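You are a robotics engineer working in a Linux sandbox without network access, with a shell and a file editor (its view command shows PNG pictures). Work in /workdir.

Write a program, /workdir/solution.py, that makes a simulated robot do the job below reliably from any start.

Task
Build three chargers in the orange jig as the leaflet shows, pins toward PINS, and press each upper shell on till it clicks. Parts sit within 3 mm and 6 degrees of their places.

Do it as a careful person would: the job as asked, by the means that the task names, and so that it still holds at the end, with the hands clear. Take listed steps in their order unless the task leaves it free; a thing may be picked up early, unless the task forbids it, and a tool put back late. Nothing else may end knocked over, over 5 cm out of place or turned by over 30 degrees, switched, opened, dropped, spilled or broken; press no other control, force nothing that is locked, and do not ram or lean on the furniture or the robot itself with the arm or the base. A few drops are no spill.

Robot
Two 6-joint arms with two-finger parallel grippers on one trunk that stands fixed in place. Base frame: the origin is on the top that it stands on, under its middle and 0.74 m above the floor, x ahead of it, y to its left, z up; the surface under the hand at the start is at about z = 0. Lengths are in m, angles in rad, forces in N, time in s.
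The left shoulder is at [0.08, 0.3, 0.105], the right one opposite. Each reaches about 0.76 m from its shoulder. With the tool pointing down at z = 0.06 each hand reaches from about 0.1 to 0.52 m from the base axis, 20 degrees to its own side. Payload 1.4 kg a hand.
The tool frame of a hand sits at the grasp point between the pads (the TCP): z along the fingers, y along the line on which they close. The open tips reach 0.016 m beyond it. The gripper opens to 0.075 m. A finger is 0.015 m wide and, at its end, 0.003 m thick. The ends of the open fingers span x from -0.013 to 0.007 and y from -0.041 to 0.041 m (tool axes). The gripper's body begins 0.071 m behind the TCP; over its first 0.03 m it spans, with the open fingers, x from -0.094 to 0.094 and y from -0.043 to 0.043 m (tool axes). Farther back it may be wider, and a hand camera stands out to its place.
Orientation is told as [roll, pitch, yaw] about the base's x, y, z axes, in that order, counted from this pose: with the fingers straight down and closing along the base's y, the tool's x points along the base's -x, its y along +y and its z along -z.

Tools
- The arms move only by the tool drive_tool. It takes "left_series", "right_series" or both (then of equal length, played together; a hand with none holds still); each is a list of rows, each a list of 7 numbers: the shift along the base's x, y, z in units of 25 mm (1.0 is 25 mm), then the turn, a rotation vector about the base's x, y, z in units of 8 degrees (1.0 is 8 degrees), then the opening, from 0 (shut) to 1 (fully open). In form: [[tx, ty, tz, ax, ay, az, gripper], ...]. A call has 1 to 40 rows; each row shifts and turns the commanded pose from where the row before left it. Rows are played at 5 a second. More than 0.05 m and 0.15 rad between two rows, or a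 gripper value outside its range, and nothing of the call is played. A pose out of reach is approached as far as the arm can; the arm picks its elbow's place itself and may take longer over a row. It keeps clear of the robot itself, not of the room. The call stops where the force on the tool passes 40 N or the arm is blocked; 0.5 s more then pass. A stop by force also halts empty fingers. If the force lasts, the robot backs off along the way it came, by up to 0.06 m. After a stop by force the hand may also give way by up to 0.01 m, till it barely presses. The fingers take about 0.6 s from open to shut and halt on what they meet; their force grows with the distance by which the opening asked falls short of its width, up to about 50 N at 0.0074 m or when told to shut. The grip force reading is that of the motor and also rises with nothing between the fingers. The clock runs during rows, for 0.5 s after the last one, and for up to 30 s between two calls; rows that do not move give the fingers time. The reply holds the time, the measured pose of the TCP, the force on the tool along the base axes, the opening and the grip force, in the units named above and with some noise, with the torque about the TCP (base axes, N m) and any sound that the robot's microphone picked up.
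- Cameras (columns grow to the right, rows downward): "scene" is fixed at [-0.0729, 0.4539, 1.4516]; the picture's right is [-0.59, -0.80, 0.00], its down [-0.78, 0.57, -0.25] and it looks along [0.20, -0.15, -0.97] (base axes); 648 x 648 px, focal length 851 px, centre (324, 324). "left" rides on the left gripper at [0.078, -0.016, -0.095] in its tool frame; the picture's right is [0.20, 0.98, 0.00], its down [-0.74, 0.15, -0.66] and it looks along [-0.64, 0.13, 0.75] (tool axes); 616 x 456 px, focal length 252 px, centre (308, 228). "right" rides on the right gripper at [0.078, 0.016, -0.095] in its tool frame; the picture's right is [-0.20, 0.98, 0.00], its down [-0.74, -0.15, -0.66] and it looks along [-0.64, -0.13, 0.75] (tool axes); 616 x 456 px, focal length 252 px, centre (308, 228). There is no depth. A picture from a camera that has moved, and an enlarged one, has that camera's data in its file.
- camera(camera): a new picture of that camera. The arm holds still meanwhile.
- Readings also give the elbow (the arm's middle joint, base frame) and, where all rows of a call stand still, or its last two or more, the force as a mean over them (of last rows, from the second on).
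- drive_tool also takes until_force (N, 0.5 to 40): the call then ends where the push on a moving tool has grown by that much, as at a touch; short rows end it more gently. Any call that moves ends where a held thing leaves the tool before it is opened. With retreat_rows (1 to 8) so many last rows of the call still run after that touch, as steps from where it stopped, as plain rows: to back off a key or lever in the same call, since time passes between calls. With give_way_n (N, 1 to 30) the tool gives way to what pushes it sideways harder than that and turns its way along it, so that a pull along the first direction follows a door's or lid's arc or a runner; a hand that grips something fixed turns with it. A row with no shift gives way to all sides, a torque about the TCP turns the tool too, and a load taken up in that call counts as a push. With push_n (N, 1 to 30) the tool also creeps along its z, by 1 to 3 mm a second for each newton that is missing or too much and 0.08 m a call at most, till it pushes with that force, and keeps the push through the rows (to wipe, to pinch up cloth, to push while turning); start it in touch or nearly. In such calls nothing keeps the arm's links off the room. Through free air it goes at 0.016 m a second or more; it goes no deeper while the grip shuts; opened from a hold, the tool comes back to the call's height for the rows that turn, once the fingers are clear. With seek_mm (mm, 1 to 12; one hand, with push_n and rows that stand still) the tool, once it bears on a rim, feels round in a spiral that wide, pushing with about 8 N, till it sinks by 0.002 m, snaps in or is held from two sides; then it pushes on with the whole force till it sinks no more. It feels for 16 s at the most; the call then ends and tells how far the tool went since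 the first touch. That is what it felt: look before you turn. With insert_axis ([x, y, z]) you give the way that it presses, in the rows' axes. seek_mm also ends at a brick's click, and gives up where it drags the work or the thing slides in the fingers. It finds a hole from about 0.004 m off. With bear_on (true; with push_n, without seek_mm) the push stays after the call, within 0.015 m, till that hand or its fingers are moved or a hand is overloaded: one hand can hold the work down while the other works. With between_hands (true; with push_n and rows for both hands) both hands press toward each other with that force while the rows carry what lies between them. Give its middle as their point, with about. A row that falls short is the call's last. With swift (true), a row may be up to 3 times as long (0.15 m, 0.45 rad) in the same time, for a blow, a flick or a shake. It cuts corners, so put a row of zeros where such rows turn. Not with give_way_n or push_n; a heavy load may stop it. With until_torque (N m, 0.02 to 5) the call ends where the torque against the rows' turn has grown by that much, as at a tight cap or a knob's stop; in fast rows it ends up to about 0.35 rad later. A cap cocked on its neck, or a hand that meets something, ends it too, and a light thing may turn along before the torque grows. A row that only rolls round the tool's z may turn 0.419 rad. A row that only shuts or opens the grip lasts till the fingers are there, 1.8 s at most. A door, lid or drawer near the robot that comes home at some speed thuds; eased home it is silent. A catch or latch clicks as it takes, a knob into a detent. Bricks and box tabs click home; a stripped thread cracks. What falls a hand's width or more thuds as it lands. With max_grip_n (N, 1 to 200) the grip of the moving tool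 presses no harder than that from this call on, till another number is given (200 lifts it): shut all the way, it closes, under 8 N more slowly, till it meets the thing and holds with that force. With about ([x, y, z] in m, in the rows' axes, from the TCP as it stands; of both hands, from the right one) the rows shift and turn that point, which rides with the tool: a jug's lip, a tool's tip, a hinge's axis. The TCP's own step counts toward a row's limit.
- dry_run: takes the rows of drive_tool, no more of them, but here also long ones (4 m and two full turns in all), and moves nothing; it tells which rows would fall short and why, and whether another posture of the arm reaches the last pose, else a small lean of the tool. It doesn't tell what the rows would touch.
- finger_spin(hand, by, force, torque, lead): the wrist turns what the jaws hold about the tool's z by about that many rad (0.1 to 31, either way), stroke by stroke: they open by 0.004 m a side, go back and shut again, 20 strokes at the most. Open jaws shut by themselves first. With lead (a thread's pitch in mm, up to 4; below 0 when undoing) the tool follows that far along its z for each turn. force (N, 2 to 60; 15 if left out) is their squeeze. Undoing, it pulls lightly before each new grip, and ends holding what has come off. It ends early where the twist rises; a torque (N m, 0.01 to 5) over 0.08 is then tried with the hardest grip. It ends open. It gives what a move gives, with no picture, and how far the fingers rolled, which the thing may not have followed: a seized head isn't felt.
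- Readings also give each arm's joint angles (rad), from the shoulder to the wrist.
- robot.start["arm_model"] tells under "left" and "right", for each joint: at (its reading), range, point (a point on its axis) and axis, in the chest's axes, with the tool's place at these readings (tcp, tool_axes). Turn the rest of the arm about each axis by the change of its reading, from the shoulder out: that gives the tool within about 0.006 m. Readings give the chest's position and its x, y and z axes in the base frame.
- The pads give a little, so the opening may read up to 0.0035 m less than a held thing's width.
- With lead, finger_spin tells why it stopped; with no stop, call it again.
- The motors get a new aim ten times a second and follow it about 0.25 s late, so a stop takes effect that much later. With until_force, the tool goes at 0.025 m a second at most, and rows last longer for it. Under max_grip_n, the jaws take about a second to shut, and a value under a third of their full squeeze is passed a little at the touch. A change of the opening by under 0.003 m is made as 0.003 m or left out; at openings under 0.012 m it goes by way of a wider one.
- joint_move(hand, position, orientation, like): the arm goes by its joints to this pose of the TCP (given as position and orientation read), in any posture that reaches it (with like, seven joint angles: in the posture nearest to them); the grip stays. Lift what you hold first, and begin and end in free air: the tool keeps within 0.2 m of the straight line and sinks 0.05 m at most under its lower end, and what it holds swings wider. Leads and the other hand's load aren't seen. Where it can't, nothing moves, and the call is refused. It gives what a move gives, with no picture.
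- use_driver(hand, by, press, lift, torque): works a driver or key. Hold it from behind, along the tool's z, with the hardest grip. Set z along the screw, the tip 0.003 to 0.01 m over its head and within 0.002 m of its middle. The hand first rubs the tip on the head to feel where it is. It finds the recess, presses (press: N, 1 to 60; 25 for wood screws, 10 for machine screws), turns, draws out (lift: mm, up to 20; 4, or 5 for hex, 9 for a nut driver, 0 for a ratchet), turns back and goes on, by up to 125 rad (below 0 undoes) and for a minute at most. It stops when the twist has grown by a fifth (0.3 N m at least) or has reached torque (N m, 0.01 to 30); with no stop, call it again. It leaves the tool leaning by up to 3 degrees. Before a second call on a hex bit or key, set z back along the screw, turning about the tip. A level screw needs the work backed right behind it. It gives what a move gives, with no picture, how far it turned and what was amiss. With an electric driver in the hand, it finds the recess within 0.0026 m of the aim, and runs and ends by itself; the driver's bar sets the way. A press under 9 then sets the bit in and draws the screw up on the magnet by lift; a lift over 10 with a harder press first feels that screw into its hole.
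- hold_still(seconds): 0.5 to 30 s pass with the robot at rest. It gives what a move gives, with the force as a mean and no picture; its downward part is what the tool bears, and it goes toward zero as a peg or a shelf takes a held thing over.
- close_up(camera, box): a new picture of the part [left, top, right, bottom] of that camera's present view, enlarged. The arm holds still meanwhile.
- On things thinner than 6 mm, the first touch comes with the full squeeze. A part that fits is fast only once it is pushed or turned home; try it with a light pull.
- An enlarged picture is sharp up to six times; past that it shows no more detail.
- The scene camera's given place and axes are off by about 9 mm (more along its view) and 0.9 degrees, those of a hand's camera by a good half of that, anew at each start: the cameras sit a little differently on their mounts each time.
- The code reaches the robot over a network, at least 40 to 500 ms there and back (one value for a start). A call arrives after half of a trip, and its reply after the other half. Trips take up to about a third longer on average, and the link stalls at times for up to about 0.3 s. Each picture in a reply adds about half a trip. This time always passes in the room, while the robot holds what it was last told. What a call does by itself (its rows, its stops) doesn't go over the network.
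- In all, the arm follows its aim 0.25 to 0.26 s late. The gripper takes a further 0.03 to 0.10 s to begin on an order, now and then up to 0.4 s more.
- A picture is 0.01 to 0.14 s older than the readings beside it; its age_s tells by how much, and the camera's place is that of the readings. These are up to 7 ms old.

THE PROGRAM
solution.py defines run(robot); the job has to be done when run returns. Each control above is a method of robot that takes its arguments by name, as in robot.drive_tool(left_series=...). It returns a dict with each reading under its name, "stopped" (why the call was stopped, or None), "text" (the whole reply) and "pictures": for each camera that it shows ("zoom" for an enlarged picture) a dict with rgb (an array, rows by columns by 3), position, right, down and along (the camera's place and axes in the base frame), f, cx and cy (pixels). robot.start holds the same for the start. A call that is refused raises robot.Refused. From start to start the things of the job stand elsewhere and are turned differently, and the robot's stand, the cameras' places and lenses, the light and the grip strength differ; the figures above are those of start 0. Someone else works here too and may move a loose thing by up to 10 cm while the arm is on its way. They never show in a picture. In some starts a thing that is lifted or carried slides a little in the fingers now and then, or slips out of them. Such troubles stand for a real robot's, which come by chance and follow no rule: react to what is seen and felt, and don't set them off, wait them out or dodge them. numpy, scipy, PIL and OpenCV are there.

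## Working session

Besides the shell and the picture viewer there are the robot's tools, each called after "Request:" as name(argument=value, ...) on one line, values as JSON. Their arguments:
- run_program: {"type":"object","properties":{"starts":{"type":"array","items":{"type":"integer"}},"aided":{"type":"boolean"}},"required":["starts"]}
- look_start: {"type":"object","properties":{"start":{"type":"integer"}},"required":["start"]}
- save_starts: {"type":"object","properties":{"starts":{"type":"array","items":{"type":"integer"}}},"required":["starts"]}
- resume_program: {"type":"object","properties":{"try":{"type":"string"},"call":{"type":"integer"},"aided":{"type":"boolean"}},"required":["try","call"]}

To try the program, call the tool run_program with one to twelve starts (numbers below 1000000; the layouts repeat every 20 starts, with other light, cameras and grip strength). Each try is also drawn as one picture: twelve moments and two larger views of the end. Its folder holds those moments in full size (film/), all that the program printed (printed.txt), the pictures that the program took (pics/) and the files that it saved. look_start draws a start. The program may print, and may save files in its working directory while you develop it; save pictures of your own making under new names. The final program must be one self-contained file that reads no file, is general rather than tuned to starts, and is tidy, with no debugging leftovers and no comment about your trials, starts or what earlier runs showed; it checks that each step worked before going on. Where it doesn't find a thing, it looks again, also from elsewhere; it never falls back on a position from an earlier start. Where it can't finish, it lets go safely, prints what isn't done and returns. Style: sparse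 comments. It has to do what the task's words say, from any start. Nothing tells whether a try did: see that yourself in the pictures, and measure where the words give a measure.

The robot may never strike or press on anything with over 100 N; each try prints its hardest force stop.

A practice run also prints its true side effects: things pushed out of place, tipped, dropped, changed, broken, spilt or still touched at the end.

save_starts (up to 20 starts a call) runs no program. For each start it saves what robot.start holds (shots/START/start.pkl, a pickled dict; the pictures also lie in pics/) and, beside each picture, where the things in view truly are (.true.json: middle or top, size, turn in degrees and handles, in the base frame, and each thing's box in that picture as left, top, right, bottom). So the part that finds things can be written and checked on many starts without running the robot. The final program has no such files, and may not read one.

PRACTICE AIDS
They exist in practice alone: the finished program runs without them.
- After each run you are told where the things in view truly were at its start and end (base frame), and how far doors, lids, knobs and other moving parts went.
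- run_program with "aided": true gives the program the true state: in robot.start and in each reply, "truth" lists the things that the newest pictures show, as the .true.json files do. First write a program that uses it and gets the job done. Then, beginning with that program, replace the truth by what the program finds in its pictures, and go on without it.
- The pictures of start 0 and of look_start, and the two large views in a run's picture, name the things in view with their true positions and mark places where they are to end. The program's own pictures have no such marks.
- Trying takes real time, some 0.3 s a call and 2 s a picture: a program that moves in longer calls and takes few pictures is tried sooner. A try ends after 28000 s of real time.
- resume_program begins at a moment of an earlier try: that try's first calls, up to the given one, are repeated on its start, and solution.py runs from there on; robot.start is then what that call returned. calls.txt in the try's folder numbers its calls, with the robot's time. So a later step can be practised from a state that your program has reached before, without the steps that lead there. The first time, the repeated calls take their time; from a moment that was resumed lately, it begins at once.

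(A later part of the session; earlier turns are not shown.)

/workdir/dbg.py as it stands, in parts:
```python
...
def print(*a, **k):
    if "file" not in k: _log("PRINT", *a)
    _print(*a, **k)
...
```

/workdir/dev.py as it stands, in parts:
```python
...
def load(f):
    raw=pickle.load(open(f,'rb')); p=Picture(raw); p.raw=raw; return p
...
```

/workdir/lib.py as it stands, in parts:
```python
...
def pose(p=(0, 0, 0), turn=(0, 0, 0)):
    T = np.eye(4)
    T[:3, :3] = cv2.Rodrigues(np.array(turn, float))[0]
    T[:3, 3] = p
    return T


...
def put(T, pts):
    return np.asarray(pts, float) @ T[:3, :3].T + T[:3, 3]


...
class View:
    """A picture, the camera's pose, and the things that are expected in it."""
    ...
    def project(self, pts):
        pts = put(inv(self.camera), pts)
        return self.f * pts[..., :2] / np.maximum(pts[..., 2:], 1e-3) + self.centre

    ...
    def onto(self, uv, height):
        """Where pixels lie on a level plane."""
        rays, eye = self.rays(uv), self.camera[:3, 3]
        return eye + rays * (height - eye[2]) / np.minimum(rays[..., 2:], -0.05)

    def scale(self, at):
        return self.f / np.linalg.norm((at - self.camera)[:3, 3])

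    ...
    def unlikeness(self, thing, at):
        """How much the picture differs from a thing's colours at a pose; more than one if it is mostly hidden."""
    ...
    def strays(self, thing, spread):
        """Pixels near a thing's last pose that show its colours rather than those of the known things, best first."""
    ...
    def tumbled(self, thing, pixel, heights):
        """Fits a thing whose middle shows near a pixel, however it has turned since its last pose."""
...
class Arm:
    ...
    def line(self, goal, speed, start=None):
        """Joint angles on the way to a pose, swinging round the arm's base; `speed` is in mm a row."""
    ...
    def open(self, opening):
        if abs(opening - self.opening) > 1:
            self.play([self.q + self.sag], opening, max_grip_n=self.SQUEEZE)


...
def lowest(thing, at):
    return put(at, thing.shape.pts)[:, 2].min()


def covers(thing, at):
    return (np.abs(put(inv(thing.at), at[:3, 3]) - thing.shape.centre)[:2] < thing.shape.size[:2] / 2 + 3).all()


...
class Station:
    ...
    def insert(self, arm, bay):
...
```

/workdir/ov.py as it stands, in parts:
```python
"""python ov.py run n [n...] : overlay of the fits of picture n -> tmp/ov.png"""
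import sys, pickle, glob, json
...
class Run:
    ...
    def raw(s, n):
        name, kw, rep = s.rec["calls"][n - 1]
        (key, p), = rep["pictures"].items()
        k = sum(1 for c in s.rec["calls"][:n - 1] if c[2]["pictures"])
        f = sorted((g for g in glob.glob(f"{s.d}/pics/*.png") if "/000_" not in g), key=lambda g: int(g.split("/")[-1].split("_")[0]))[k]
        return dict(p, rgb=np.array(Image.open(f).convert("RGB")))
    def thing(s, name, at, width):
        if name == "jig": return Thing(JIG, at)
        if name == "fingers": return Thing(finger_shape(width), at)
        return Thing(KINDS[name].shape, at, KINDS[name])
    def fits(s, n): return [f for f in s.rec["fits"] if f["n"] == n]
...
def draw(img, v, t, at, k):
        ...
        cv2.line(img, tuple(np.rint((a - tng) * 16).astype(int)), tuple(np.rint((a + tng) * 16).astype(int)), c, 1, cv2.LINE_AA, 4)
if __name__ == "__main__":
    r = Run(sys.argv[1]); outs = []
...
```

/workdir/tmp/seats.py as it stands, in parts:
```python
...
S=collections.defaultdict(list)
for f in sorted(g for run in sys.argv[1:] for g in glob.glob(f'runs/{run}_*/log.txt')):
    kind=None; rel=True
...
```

```bash
cd /workdir && for d in runs/026_*; do echo == $d; grep -E "DROPPED|HUNTED|FAILED|PRINT" $d/log.txt | cut -c1-130 | awk 'NR<=28'; done | head -330
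```

```text
== runs/026_start40
  53    145 DROPPED lower shell 34 37 [294.84 327.66  49.31]
  53    145 PRINT test drop; trying again
  55    157 HUNTED True True [290.98 324.79  19.23] [-0.    0.15  0.04]
  79    210 HUNTED True False [151.73  77.14   0.  ] [0.   0.   0.41]
 204    437 DROPPED board 8 33 [298.24 534.98  47.57]
 204    437 PRINT test drop; trying again
 208    444 HUNTED True False [257.63 491.49   4.  ] [ 0.    0.   -0.25]
 212    451 PRINT the board isn't where it was; trying again
 356    733 DROPPED pin block 23 28 [345.65 244.82  51.17]
 356    733 PRINT test drop; trying again
 364    780 HUNTED False True [345.65 244.82  51.17] [-0.   -0.    0.04]
 406    884 FAILED not every pin block is in its place
 425    916 DROPPED port block 29 32 [251.55 247.93  45.76]
 425    916 PRINT test drop; trying again
 429    923 HUNTED True True [194.08 210.5   13.15] [ 1.37 -1.06 -0.91]
 475    979 HUNTED True True [150.32  43.3   13.44] [ 1.46 -0.62 -0.61]
 501   1009 PRINT the right arm fell short; trying again
 506   1026 HUNTED True True [150.41  44.16  12.62] [ 1.46 -0.62 -0.62]
 523   1055 PRINT the right arm fell short; trying again
 528   1073 HUNTED True True [150.07  43.32  12.61] [ 1.47 -0.61 -0.61]
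 541   1102 PRINT the right arm fell short; trying again
 602   1222 FAILED not every port block is in its place
 620   1253 DROPPED heat shield 9 30 [442.31  88.3   53.58]
 620   1253 PRINT test drop; trying again
 623   1258 HUNTED True True [438.87  55.38   4.27] [-0.08 -0.02  0.1 ]
 647   1319 HUNTED True True [153.85 -26.37   7.93] [ 0.66 -0.47  0.41]
 657   1348 PRINT the heat shield isn't where it was; trying again
 661   1356 HUNTED True True [154.22 -27.8    5.86] [ 0.54 -0.4   0.41]
== runs/026_start41
  90    224 DROPPED lower shell 19 30 [341.53 236.3   63.64]
  90    224 PRINT test drop; trying again
  94    253 HUNTED True True [337.05 262.08  24.67] [ 0.25 -0.21 -0.01]
 121    303 HUNTED True False [151.1   81.41   0.  ] [0.  0.  0.8]
 267    545 DROPPED board 19 29 [353.87 213.19  49.54]
 267    545 PRINT test drop; trying again
 271    550 HUNTED True True [322.32 253.52  26.92] [ 0.24 -0.5  -0.06]
 284    563 PRINT the board isn't where it was; trying again
 288    574 HUNTED True True [388.2  251.    21.37] [-0.    0.52  0.  ]
 326    616 HUNTED True False [167.76 130.43   0.  ] [0. 0. 0.]
 417    763 PRINT the pin block isn't where it was; trying again
 439    816 DROPPED pin block 22 23 [362.82 251.    35.62]
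 439    816 PRINT test drop; trying again
 447    861 HUNTED False True [362.82 251.    35.62] [ 0.    0.01 -0.01]
 489    949 FAILED not every pin block is in its place
 551   1066 DROPPED port block 21 32 [325.94 197.85  51.36]
 551   1066 PRINT test drop; trying again
 555   1073 HUNTED True True [325.91 215.97  26.57] [ 0.16 -1.7   0.18]
 568   1086 PRINT the port block isn't where it was; trying again
 572   1094 HUNTED True True [326.24 215.19  25.92] [ 0.01 -1.72  0.28]
 602   1151 HUNTED True True [125.92  58.84  13.42] [-0.03  1.55 -0.  ]
 640   1206 HUNTED True True [170.94 127.78  -6.47] [ 1.7   1.54 -0.65]
 660   1230 PRINT the fingers missed the port block; trying again
 709   1321 FAILED not every port block is in its place
 790   1519 DROPPED heat shield 24 26 [308.86 252.15  38.24]
 790   1519 PRINT test drop; trying again
 793   1525 HUNTED True True [296.55 250.69  39.54] [ 1.41  0.84 -0.64]
 806   1542 PRINT the heat shield isn't where it was; trying again
== runs/026_start42
  45    126 DROPPED lower shell 26 32 [310.22 314.58  60.22]
  45    126 PRINT test drop; trying again
  47    144 HUNTED True True [312.66 322.73  24.18] [ 0.52 -0.02 -0.08]
  75    201 HUNTED True False [150.05  80.25   0.  ] [0.   0.   0.02]
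 293    591 DROPPED board 15 28 [349.23 267.33  52.88]
 293    591 PRINT test drop; trying again
 297    598 HUNTED True True [398.39 311.91  17.87] [ 0.01  0.37 -0.15]
 317    644 HUNTED True False [174.53  80.79   0.  ] [ 0.  0. -0.]
 373    741 DROPPED pin block 8 29 [313.37  27.05  50.12]
 373    741 PRINT test drop; trying again
 377    749 HUNTED True False [299.06   4.71   4.  ] [0.   0.   0.03]
 554   1095 DROPPED port block 20 27 [280.93 322.48  52.37]
 554   1095 PRINT test drop; trying again
 558   1100 HUNTED True True [296.69 378.27   8.49] [-1.29 -0.94 -1.54]
 769   1238 HUNTED True True [136.64  79.87   7.49] [-1.55 -0.3   0.3 ]
1196   1453 PRINT no way was found to bring the port block within reach; trying again
1200   1467 HUNTED True True [136.03  77.98   4.89] [-1.55 -0.28  0.3 ]
1217   1528 PRINT no way was found to bring the port block within reach; trying again
1221   1542 HUNTED True False [130.9   89.78   0.  ] [0.  0.  0.4]
1250   1604 PRINT the port block isn't seated; trying again
1253   1609 FAILED not every port block is in its place
1293   1690 DROPPED heat shield 19 29 [328.89 197.92  53.54]
1293   1690 PRINT test drop; trying again
1300   1719 HUNTED False True [328.89 197.92  53.54] [0.01 0.   0.01]
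1341   1832 FAILED not every heat shield is in its place
1361   1864 DROPPED upper shell 26 32 [311.46 220.87  59.97]
1361   1864 PRINT test drop; trying again
1363   1871 HUNTED True True [310.13 201.94  32.56] [ 0.51 -0.13 -0.11]
== runs/026_start43
  42    144 DROPPED lower shell 25 31 [318.18 335.21  60.05]
  42    144 PRINT test drop; trying again
  48    200 HUNTED False True [318.18 335.21  60.05] [-0.    0.01 -0.  ]
  87    273 PRINT the lower shell has tilted in the fingers; trying again
 132    358 PRINT the lower shell has tilted in the fingers; trying again
 182    448 PRINT the lower shell has tilted in the fingers; trying again
 235    542 PRINT the lower shell has tilted in the fingers; trying again
 285    621 PRINT the lower shell has tilted in the fingers; trying again
 324    690 PRINT the lower shell has tilted in the fingers; trying again
 332    709 PRINT the lower shell isn't where it was; trying again
 383    808 PRINT the lower shell has tilted in the fingers; trying again
 430    905 PRINT the lower shell has tilted in the fingers; trying again
 495   1029 PRINT the lower shell has tilted in the fingers; trying again
 532   1098 PRINT the lower shell has tilted in the fingers; trying again
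 550   1135 PRINT the fingers didn't get down beside the lower shell; trying again
 602   1237 PRINT the lower shell has tilted in the fingers; trying again
 607   1254 FAILED not every lower shell is in its place
 643   1321 DROPPED board 10 28 [395.01 442.53  51.1 ]
 643   1321 PRINT test drop; trying again
 647   1327 HUNTED True False [395.11 473.05   4.  ] [ 0.    0.   -0.24]
 694   1421 PRINT the board isn't where it was; trying again
 730   1491 PRINT something is in the board's way; trying again
 778   1579 PRINT the board has tilted in the fingers; trying again
 786   1604 PRINT the board isn't where it was; trying again
 797   1640 HUNTED False False [362.27 590.19   4.  ] [ 0.    0.   -0.25]
 797   1640 FAILED not every board is in its place
 835   1750 PRINT the pin block isn't where it was; trying again
 849   1815 PRINT the pin block isn't where it was; trying again
== runs/026_start44
  70    180 DROPPED lower shell 20 33 [336.11 143.74  66.41]
  70    180 PRINT test drop; trying again
  72    189 HUNTED True True [348.53 181.4   14.21] [-0.66  0.06 -0.2 ]
  85    219 PRINT the fingers missed the lower shell; trying again
  89    232 HUNTED True True [346.55 181.16  15.19] [-0.73  0.09 -0.23]
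 101    262 PRINT the fingers missed the lower shell; trying again
 105    273 HUNTED True True [346.62 181.86  14.06] [-0.65  0.08 -0.24]
 110    285 PRINT the lower shell isn't where it was; trying again
 114    296 HUNTED True True [345.52 180.02  16.84] [-0.79  0.1  -0.24]
 128    324 PRINT the fingers missed the lower shell; trying again
 161    385 FAILED not every lower shell is in its place
 203    467 DROPPED board 20 27 [317.37  -2.93  55.79]
 203    467 PRINT test drop; trying again
 207    484 HUNTED True True [313.13  -7.87  20.51] [ 0.42 -0.05 -0.21]
 230    556 HUNTED True False [172.95  17.63   0.  ] [ 0.  0. -0.]
 296    678 PRINT the pin block isn't where it was; trying again
 312    708 DROPPED pin block 19 28 [367.2  -57.96  55.75]
 312    708 PRINT test drop; trying again
 318    737 HUNTED True True [393.52 -87.87   3.22] [ 0.17 -2.03 -0.11]
 629    897 PRINT the pin block isn't where it was; trying again
 633    911 HUNTED True False [378.46 -88.63   0.  ] [ 0.    0.   -0.04]
 759   1173 DROPPED port block 22 25 [261.25  56.65  43.4 ]
 759   1173 PRINT test drop; trying again
 767   1196 HUNTED False True [261.25  56.65  43.4 ] [ 0.  0. -0.]
 770   1204 PRINT the port block isn't where it was; trying again
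 843   1346 FAILED not every port block is in its place
1050   1785 DROPPED heat shield 12 19 [283.91 124.75  59.7 ]
1050   1785 PRINT test drop; trying again
== runs/026_start49
  48    170 DROPPED lower shell 21 33 [342.01 218.39  63.98]
  48    170 PRINT test drop; trying again
  50    176 HUNTED True True [349.98 242.41   1.87] [ 0.2  -0.06 -0.18]
  73    235 HUNTED True True [176.72   2.45  -1.06] [ 1.14  0.26 -0.39]
== runs/026_start50
  96    286 DROPPED lower shell 21 27 [241.27 270.    61.41]
  96    286 PRINT test drop; trying again
  98    293 HUNTED True False [235.54 277.57   4.  ] [ 0.    0.   -0.12]
 189    481 DROPPED board 16 29 [354.13  78.46  55.05]
 189    481 PRINT test drop; trying again
 195    501 HUNTED True True [308.08  95.08  26.26] [ 1.25 -0.17  0.13]
== runs/026_start51
  50    151 DROPPED lower shell 25 35 [312.06 347.6   60.71]
  50    151 PRINT test drop; trying again
  52    158 HUNTED True True [324.76 364.74  10.51] [-0.62  0.02  0.02]
  66    181 PRINT the lower shell isn't where it was; trying again
  72    207 HUNTED True True [316.95 381.31   8.77] [-1.42  0.18  0.2 ]
== runs/026_start53
  41    139 DROPPED lower shell 20 25 [319.35 -36.52  65.83]
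  41    139 PRINT test drop; trying again
  45    161 HUNTED True True [313.87 -31.89  18.49] [ 0.43 -0.24  0.04]
  54    188 PRINT the lower shell isn't where it was; trying again
  58    203 HUNTED True True [320.13 -31.48  16.36] [ 0.33  0.01 -0.01]
  77    264 HUNTED True False [172.71  12.08   0.  ] [0.   0.   0.01]
 216    502 DROPPED board 17 25 [344.24  -1.87  55.8 ]
 216    502 PRINT test drop; trying again
 221    517 HUNTED True True [415.6   36.49  11.83] [-0.09  0.28  0.63]
 241    567 HUNTED True False [171.51  19.63   0.  ] [0.   0.   0.01]
 341    703 DROPPED pin block 9 26 [ 369.71 -265.46   53.88]
 341    703 PRINT test drop; trying again
 349    738 HUNTED False True [ 369.71 -265.46   53.88] [ 0.   -0.    0.14]
 396    816 FAILED not every pin block is in its place
 458    919 DROPPED port block 21 26 [279.88 -30.07  51.  ]
 458    919 PRINT test drop; trying again
 464    936 HUNTED True True [320.78 -23.21  29.71] [ 0.26 -1.65 -0.39]
 529    992 PRINT the fingers missed the port block; trying again
 533   1002 HUNTED True True [314.72 -20.03   9.36] [ 0.11 -0.32 -0.14]
 541   1029 PRINT the port block isn't where it was; trying again
 545   1036 HUNTED True True [302.83 -23.12  31.93] [0.32 1.57 0.25]
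 553   1063 PRINT the port block isn't where it was; trying again
 557   1071 HUNTED True True [305.96 -21.81  29.76] [ 0.29  0.43 -0.02]
 565   1096 PRINT the port block isn't where it was; trying again
 566   1097 FAILED not every port block is in its place
 624   1210 DROPPED heat shield 7 22 [ 395.16 -188.49   50.88]
 624   1210 PRINT test drop; trying again
 627   1217 HUNTED True True [ 338.91 -147.11   18.27] [-1.54  1.02  0.73]
== runs/026_start55
  77    198 DROPPED lower shell 17 29 [317.09 340.81  60.99]
  77    198 PRINT test drop; trying again
  81    226 HUNTED True True [312.14 399.14   7.3 ] [-0.09  0.07 -0.03]
 113    276 PRINT no way was found to bring the lower shell within reach; trying again
 118    297 HUNTED True True [312.15 398.18   5.96] [-0.11  0.06 -0.02]
 135    342 PRINT no way was found to bring the lower shell within reach; trying again
 138    354 HUNTED True True [313.87 401.26  -1.72] [ 0.39  0.03 -0.01]
 159    396 PRINT no way was found to bring the lower shell within reach; trying again
 162    406 HUNTED True True [311.83 397.68   7.95] [-0.11  0.09 -0.03]
 178    450 PRINT no way was found to bring the lower shell within reach; trying again
 202    503 FAILED not every lower shell is in its place
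 238    566 DROPPED board 22 26 [307.84 259.48  49.25]
 238    566 PRINT test drop; trying again
 242    577 HUNTED True True [314.33 265.29  12.86] [-0.01 -0.01 -0.36]
 267    614 HUNTED True False [171.9  170.15   0.  ] [0.   0.   0.01]
 399    829 DROPPED pin block 17 25 [347.7  140.06  45.27]
 399    829 PRINT test drop; trying again
 407    869 HUNTED False True [347.7  140.06  45.27] [ 0.02  0.02 -0.09]
 407    869 FAILED not every pin block is in its place
 483    993 DROPPED port block 20 28 [283.99 348.91  50.03]
 483    993 PRINT test drop; trying again
 491   1020 HUNTED False True [283.99 348.91  50.03] [-0.01  0.   -0.02]
 491   1020 FAILED not every port block is in its place
 519   1076 PRINT the heat shield isn't where it was; trying again
 530   1108 HUNTED False False [343.47 410.34   4.  ] [-0.   -0.   -1.59]
 577   1197 FAILED not every heat shield is in its place
 627   1298 DROPPED upper shell 13 26 [292.93 181.92  58.73]
 627   1298 PRINT test drop; trying again
== runs/026_start56
  69    201 DROPPED lower shell 18 26 [311.96 188.56  62.66]
  69    201 PRINT test drop; trying again
  71    217 HUNTED True True [320.22 208.32  25.08] [ 0.64 -0.06  0.06]
  98    266 HUNTED True False [153.08 127.61   0.  ] [0.   0.   0.01]
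 189    414 DROPPED board 20 26 [310.47 246.4   52.13]
 189    414 PRINT test drop; trying again
 197    432 HUNTED False True [310.47 246.4   52.13] [0.   0.   0.02]
 223    485 FAILED not every board is in its place
 283    606 DROPPED pin block 17 25 [364.35 283.2   52.27]
 283    606 PRINT test drop; trying again
 291    652 HUNTED False True [364.35 283.2   52.27] [0.   0.01 0.02]
 341    748 FAILED not every pin block is in its place
 357    775 DROPPED port block 22 28 [270.3  322.83  53.61]
 357    775 PRINT test drop; trying again
 361    781 HUNTED True True [310.19 383.03  17.04] [-0.42  1.96  0.3 ]
 387    833 HUNTED True True [179.14 132.22  13.13] [-0.01 -1.62  0.02]
 419    861 PRINT the port block isn't where it was; trying again
 424    879 HUNTED True True [183.7  192.28  -6.43] [ 0.92 -1.59  1.72]
1060   1141 PRINT no way was found to bring the port block within reach; trying again
1064   1155 HUNTED True True [169.04 181.67   8.67] [2.2  0.23 2.15]
1144   1319 FAILED not every port block is in its place
1173   1381 PRINT something is in the heat shield's way; trying again
1215   1469 DROPPED heat shield 18 26 [320.24 293.11  52.84]
1215   1469 PRINT test drop; trying again
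1222   1496 HUNTED False True [320.24 293.11  52.84] [0.   0.01 0.01]
1288   1628 PRINT the heat shield isn't seated; trying again
1299   1661 HUNTED False False [293.46 157.72  18.37] [ 0.03  0.07 -0.  ]
1299   1661 FAILED not every heat shield is in its place
== runs/026_start58
  98    228 DROPPED lower shell 20 27 [298.07 -43.95  65.85]
  98    228 PRINT test drop; trying again
 101    247 HUNTED True True [302.7   -8.9   26.93] [-0.02 -0.03  0.05]
 123    290 HUNTED True False [151.1  -38.65   0.  ] [ 0.    0.   -0.01]
 255    508 DROPPED board 20 28 [319.69 -33.98  56.88]
 255    508 PRINT test drop; trying again
 260    523 HUNTED True True [378.28  -1.39  16.84] [-0.11  0.37  0.4 ]
 277    560 PRINT the left arm fell short; trying again
 282    575 HUNTED True False [149.38 -36.99   0.  ] [ 0.    0.   -0.01]
 417    803 DROPPED pin block 20 26 [340.58  72.5   54.42]
 417    803 PRINT test drop; trying again
 423    822 HUNTED True False [399.87  61.19   0.  ] [ 0.    0.   -0.66]
 508    941 PRINT the pin block won't go into its seat; trying again
 649   1151 DROPPED port block 29 31 [241.26  14.29  32.16]
 649   1151 PRINT test drop; trying again
 655   1169 HUNTED True True [239.94   2.22  32.64] [-1.02 -0.74 -0.49]
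 735   1224 PRINT the fingers missed the port block; trying again
 741   1241 HUNTED True True [244.18  18.7   35.15] [ 0.53 -0.88  0.08]
 748   1260 PRINT the port block isn't where it was; trying again
 756   1296 HUNTED True True [234.93  19.53  38.44] [ 1.93 -0.64  0.84]
 779   1341 PRINT the fingers missed the port block; trying again
 783   1350 HUNTED True True [230.91   8.54  42.04] [-2.51 -0.16 -1.14]
 830   1454 FAILED not every port block is in its place
 904   1606 DROPPED heat shield 21 29 [303.59  -6.85  58.57]
 904   1606 PRINT test drop; trying again
 911   1637 HUNTED False True [303.59  -6.85  58.57] [ 0.   -0.    0.02]
 938   1692 FAILED not every heat shield is in its place
1086   1972 DROPPED upper shell 26 31 [293.73 -76.48  62.64]
```

```bash
cd /workdir && cat > tmp/hs.py <<'E'
"""first hunt picture after each drop, by kind"""
import sys, re, glob; sys.path.insert(0,'.')
from ov import *
run, kind = sys.argv[1], sys.argv[2]
outs=[]
for d in sorted(glob.glob(f"runs/{run}_*")):
    r=Run(d); L=open(d+"/log.txt").read()
    for m in re.finditer(r"^\s*(\d+)\s+\d+ (?:DROPPED (.*?) \d|PRINT the (.*?) slipped out)", L, re.M):
        k=m[2] or m[3]
        if not k.startswith(kind): continue
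        hs=[h for h in r.rec.get("hunts",[]) if h["n"]>int(m[1]) and h["name"]==k and h["n"]<int(m[1])+25]
        if not hs: print(d,"no hunt"); continue
        h=hs[0]; img=cv2.resize(r.raw(h["n"])["rgb"],(462,342),interpolation=cv2.INTER_AREA)
        cv2.putText(img,f"{d[-2:]}:{h['n']}",(5,18),0,0.6,(255,255,0),2); outs.append(img)
outs+=[outs[0]*0]*(-len(outs)%4)
Image.fromarray(np.vstack([np.hstack(outs[i:i+4]) for i in range(0,len(outs),4)])).save(f"tmp/hs_{kind}.png")
E
for k in lower board pin port heat upper; do python tmp/hs.py 026 $k; done
```

```text
(no output)
```

View /workdir/tmp/hs_lower.png

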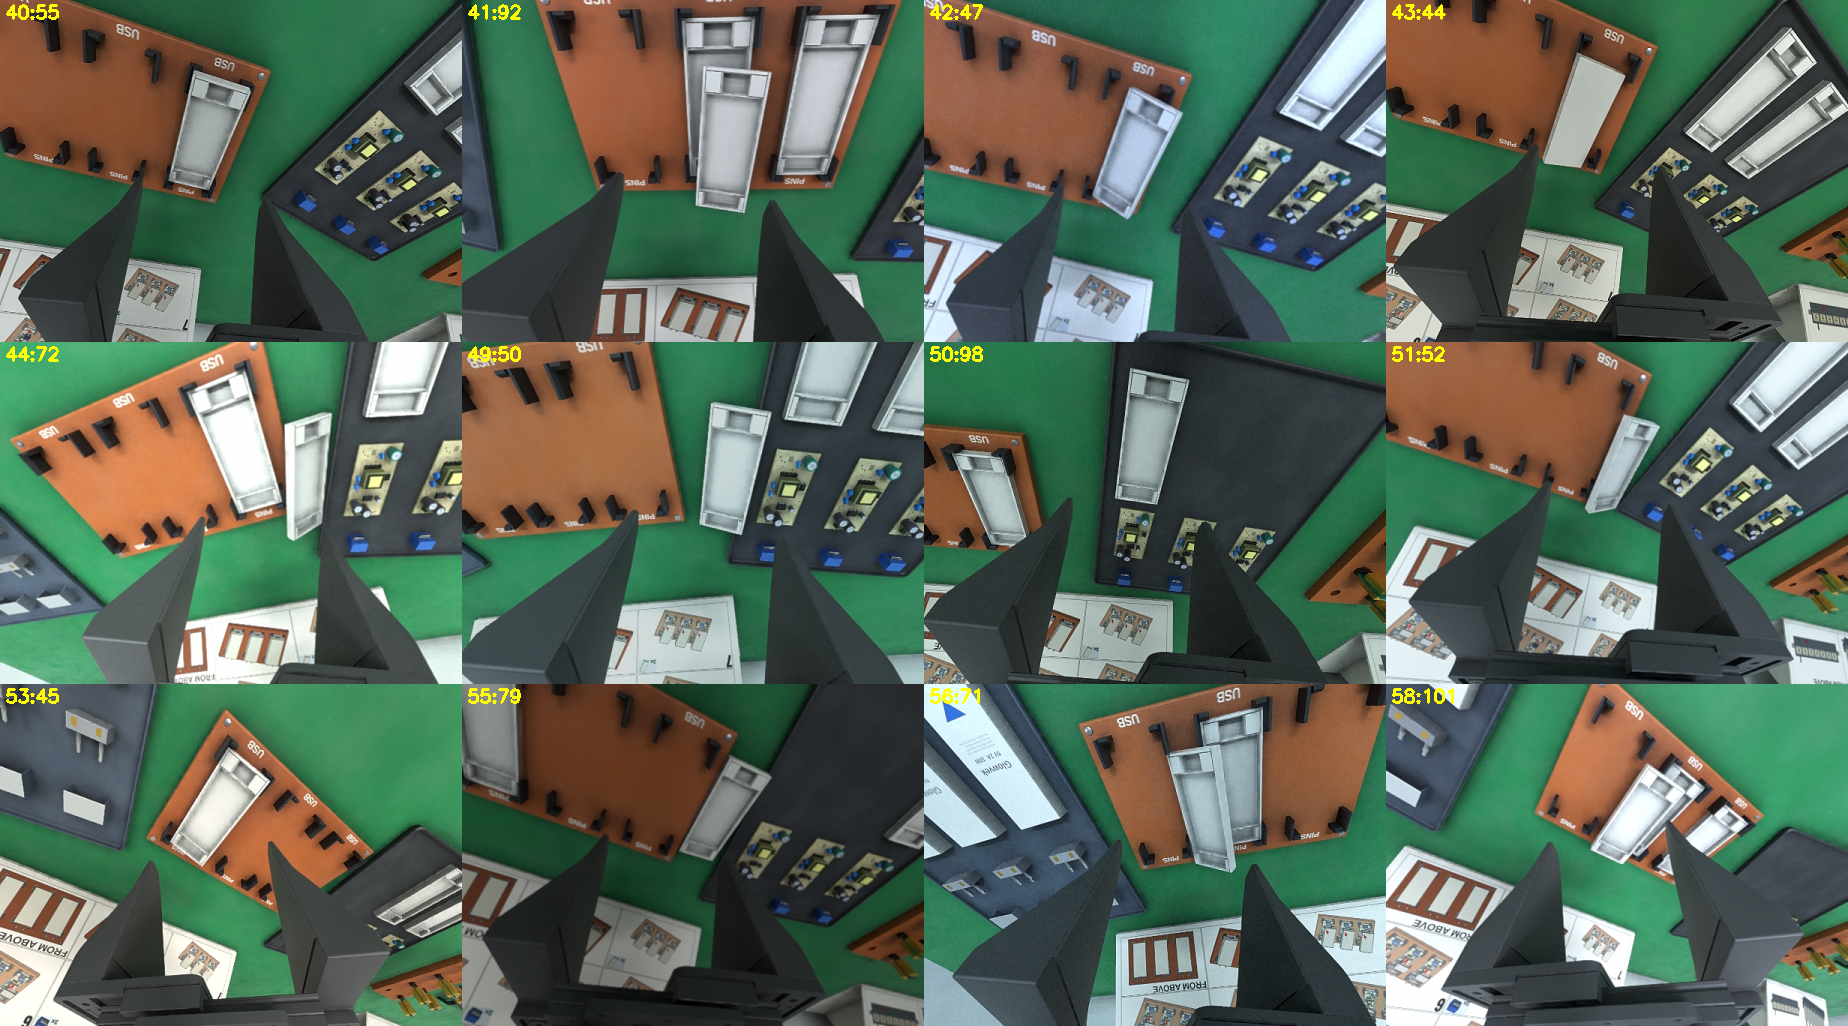

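View /workdir/tmp/hs_pin.png

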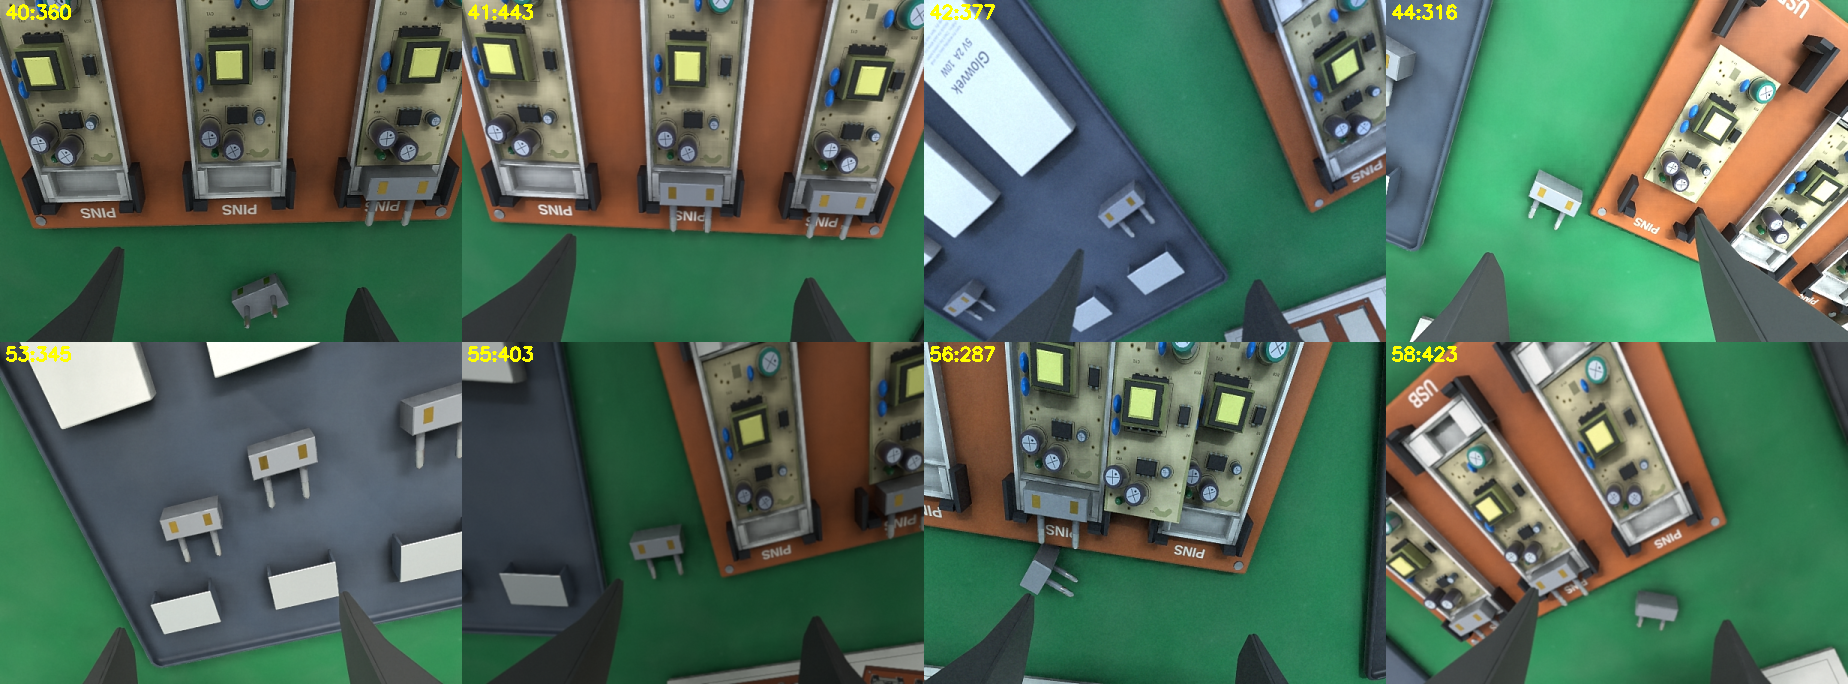

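View /workdir/tmp/hs_port.png

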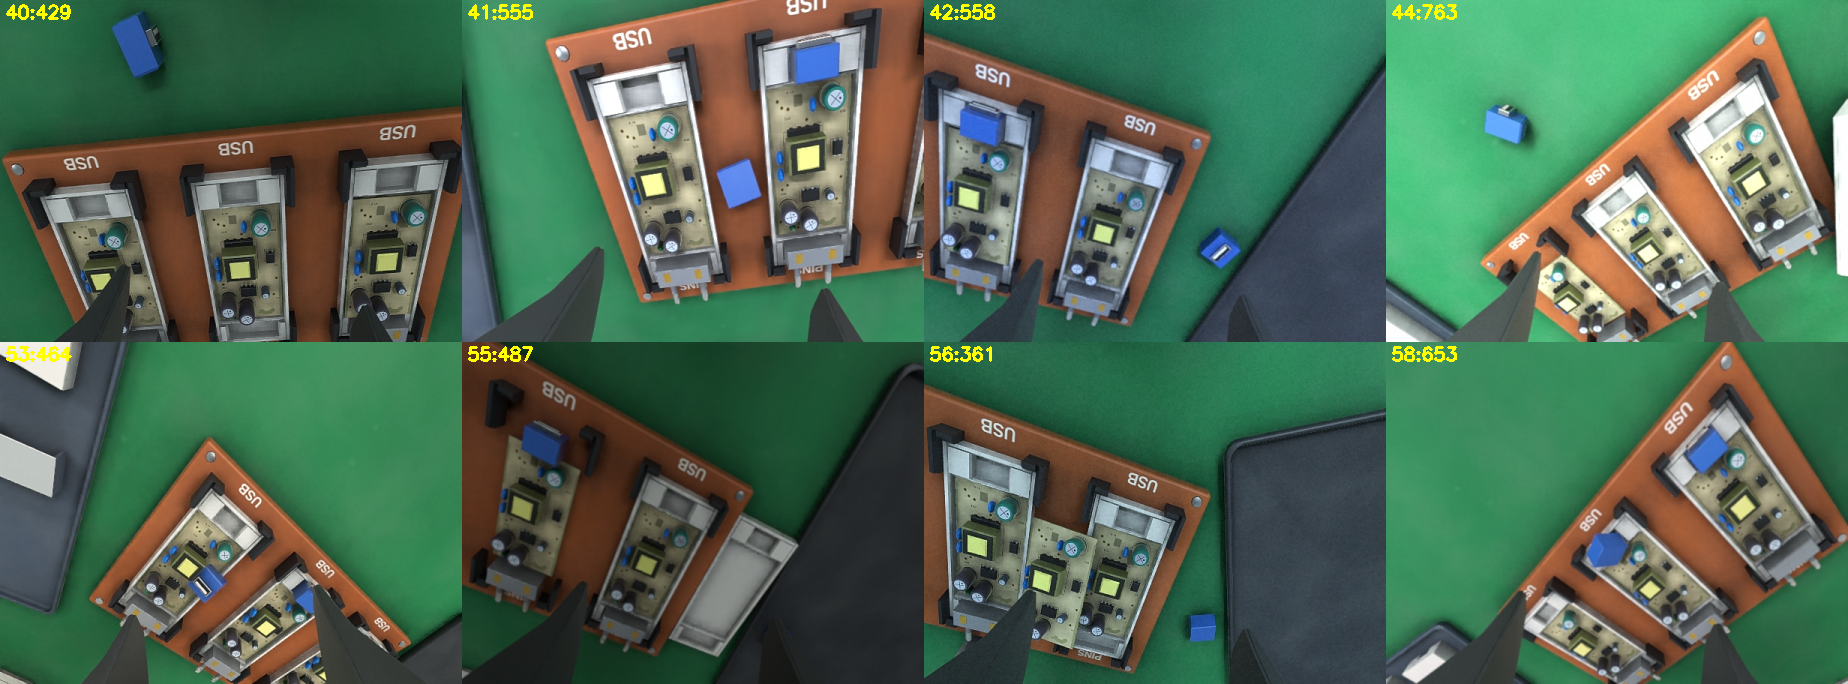

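View /workdir/tmp/hs_heat.png

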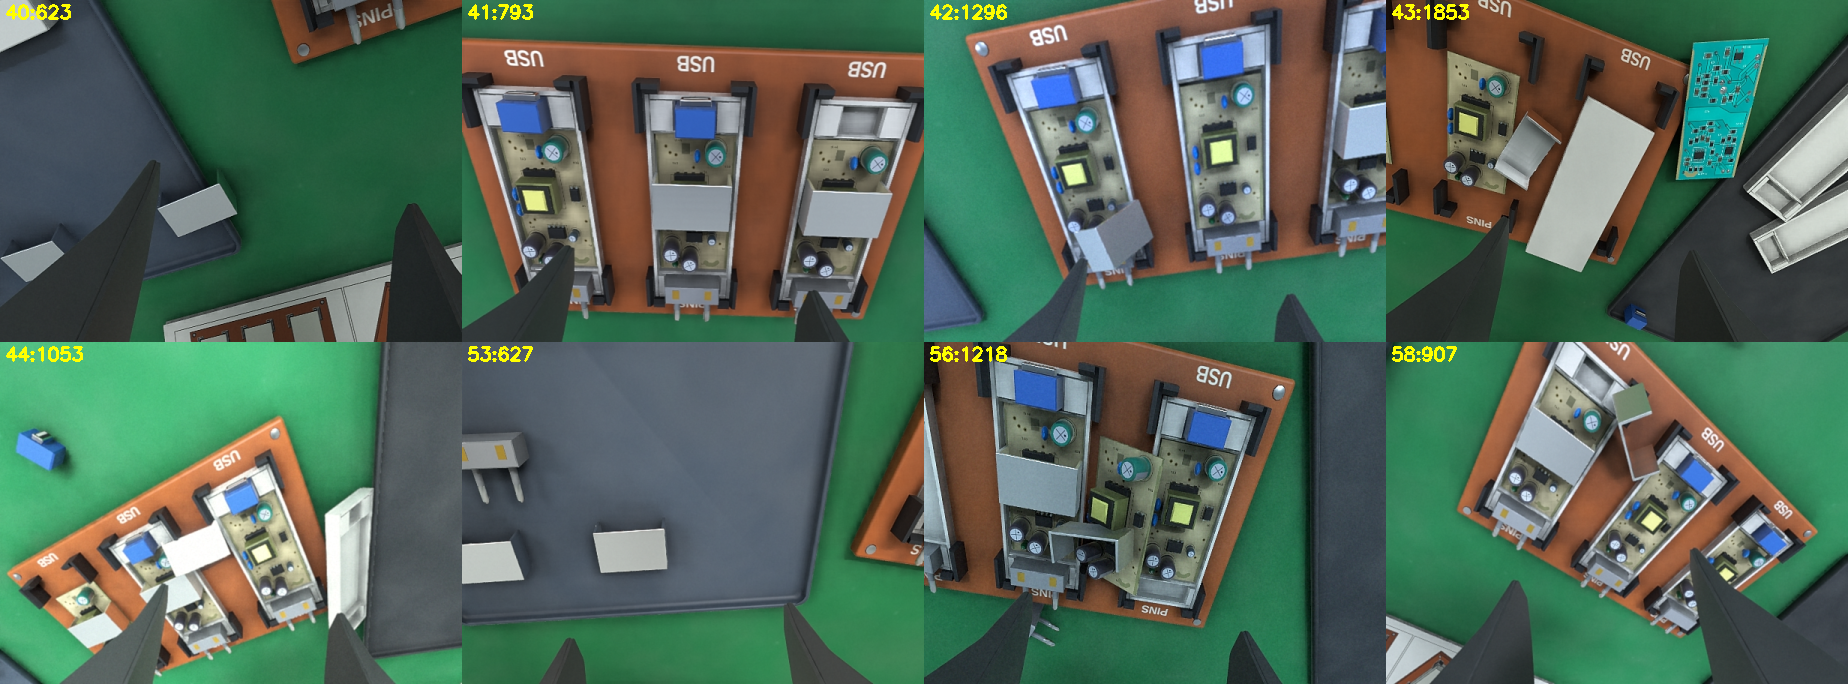

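View /workdir/tmp/hs_upper.png

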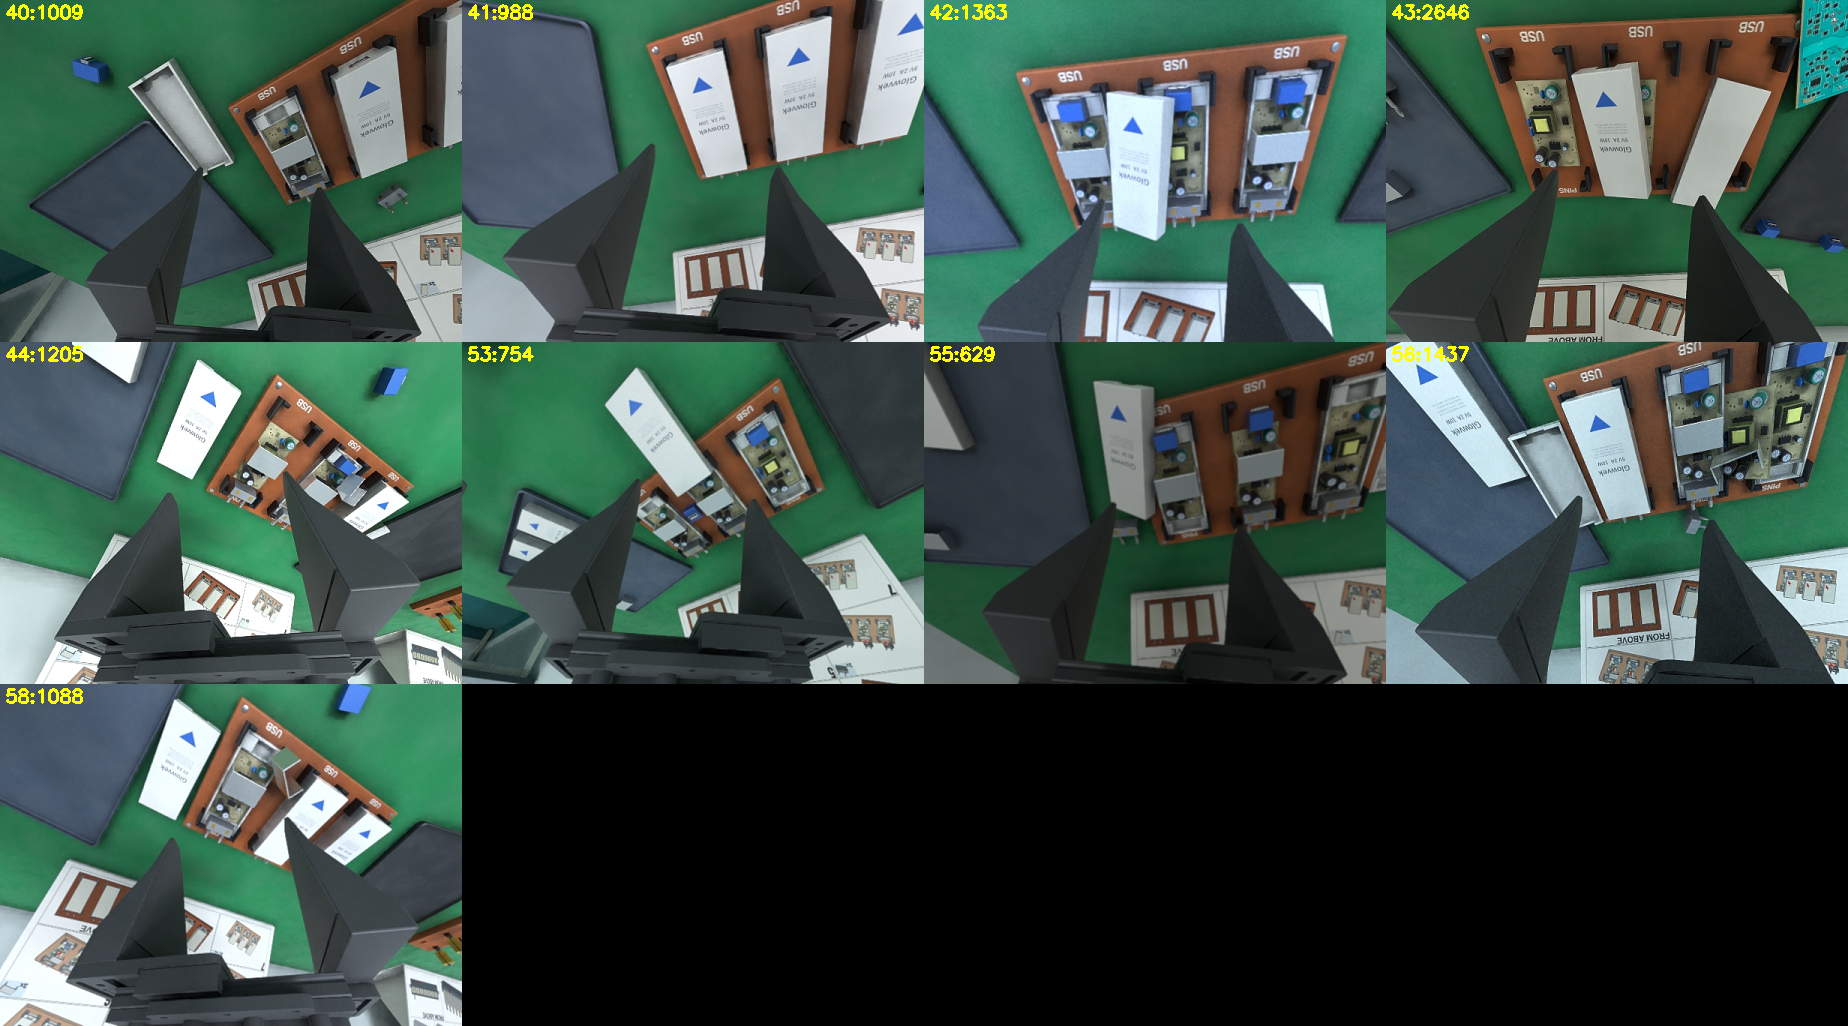

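```bash
cd /workdir && cat > tmp/mk.py <<'E'
"""collect hunt views of a run into a pickle"""
import sys, re, glob; sys.path.insert(0,'.')
from ov import *
out=[]
for d in sorted(glob.glob(f"runs/{sys.argv[1]}_*")):
    r=Run(d); L=open(d+"/log.txt").read()
    starts=[int(m[1]) for m in re.finditer(r"^\s*(\d+)\s+\d+ HUNT ", L, re.M)]
    drops=[int(m[1]) for m in re.finditer(r"^\s*(\d+)\s+\d+ DROPPED ", L, re.M)]
    for s in starts:
        hs=[h for h in r.rec.get("hunts",[]) if s<h["n"]<s+6]
        if not hs: continue
        h=hs[0]
        out.append(dict(h, run=d[5:8]+":"+d[-2:], raw=r.raw(h["n"]), first=any(0<=s-x<3 for x in drops)))
pickle.dump(out,open(f"tmp/hunts{sys.argv[1]}.pkl","wb"))
import collections
print(collections.Counter((h["name"],h["first"]) for h in out))
E
python tmp/mk.py 026
cat > tmp/th.py <<'E'
import sys, time; sys.path.insert(0,'.')
from ov import *
H=pickle.load(open("tmp/hunts026.pkl","rb"))
def setup(h):
    v=View(h["raw"],h["camera"],[Run.thing(None,a,b,h["width"]) for a,b in h["things"]])
    return v, Run.thing(None,h["name"],h["was"],0), v.things[1]
def tile(h,v,part,fits,label,pixels=()):
    img=h["raw"]["rgb"].copy()
    for px in pixels: cv2.circle(img,tuple(px.astype(int).tolist()),3,(255,255,0))
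    c=np.array([308,228])
    for fit in fits[:1]:
        c=v.project(put(fit.at,part.shape.centre))
    half=int(np.clip(part.shape.size.max()*v.scale(fits[0].at if fits else part.at)*0.9,70,228)) if fits else 228
    lo=np.clip(c-half,0,v.size-2*half).astype(int); k=150/half
    big=cv2.resize(img,None,fx=k,fy=k,interpolation=cv2.INTER_CUBIC)
    for fit in fits[:1]:
        draw(big,v,part,fit.at,k)
        o=put(fit.at,part.shape.centre)
        for ax,col in ((0,(255,0,0)),(2,(0,255,255))):
            a,b=v.project(np.array([o,o+fit.at[:3,ax]*22]))*k
            cv2.line(big,tuple(a.astype(int).tolist()),tuple(b.astype(int).tolist()),col,2)
    a=(lo*k).astype(int); t=np.zeros((300,300,3),np.uint8); p=big[a[1]:a[1]+300,a[0]:a[0]+300]; t[:p.shape[0],:p.shape[1]]=p
    for i,l in enumerate(label.split("\n")): cv2.putText(t,l,(3,14+15*i),0,0.45,(0,0,0),3); cv2.putText(t,l,(3,14+15*i),0,0.45,(255,255,0),1)
    return t
def sheet(outs,cols=6):
    outs=outs+[outs[0]*0]*(-len(outs)%cols)
    Image.fromarray(np.vstack([np.hstack(outs[i:i+cols]) for i in range(0,len(outs),cols)])).save("tmp/ov.png")
if __name__=="__main__":
    outs=[]
    for i,h in enumerate(H):
        if not h["name"].startswith(tuple(sys.argv[1:])) or h["run"].endswith("43"): continue
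        v,part,jig=setup(h); t0=time.time(); res=[]; pxs=list(v.strays(part,70))
        for px in pxs:
            on=covers(jig,pose(v.onto(px,20)))
            fit=v.tumbled(part,px,(20,30,40) if on else (8,16)); u=v.unlikeness(part,fit.at); res.append((fit,u))
            if fit.share>0.7 and fit.count>=20 and u<1.4*part.kind.unlike: res=res[-1:]; break
        fit,u=res[0] if res else (None,0)
        outs.append(tile(h,v,part,[fit] if fit else [],f"{i} {h['run'][4:]}:{h['n']} "+(f"{fit.share:.2f}/{fit.count} u{u:.2f} z{lowest(part,fit.at):.0f}" if fit else ""),pxs))
    sheet(outs)
E
time python tmp/th.py pin heat
```

```text
Counter({('upper shell', False): 24, ('port block', False): 22, ('lower shell', False): 15, ('lower shell', True): 12, ('heat shield', False): 12, ('board', True): 10, ('upper shell', True): 9, ('pin block', True): 8, ('port block', True): 8, ('heat shield', True): 8, ('board', False): 8, ('pin block', False): 1})
real	1m17.499s
user	1m19.841s
sys	0m0.136s
```

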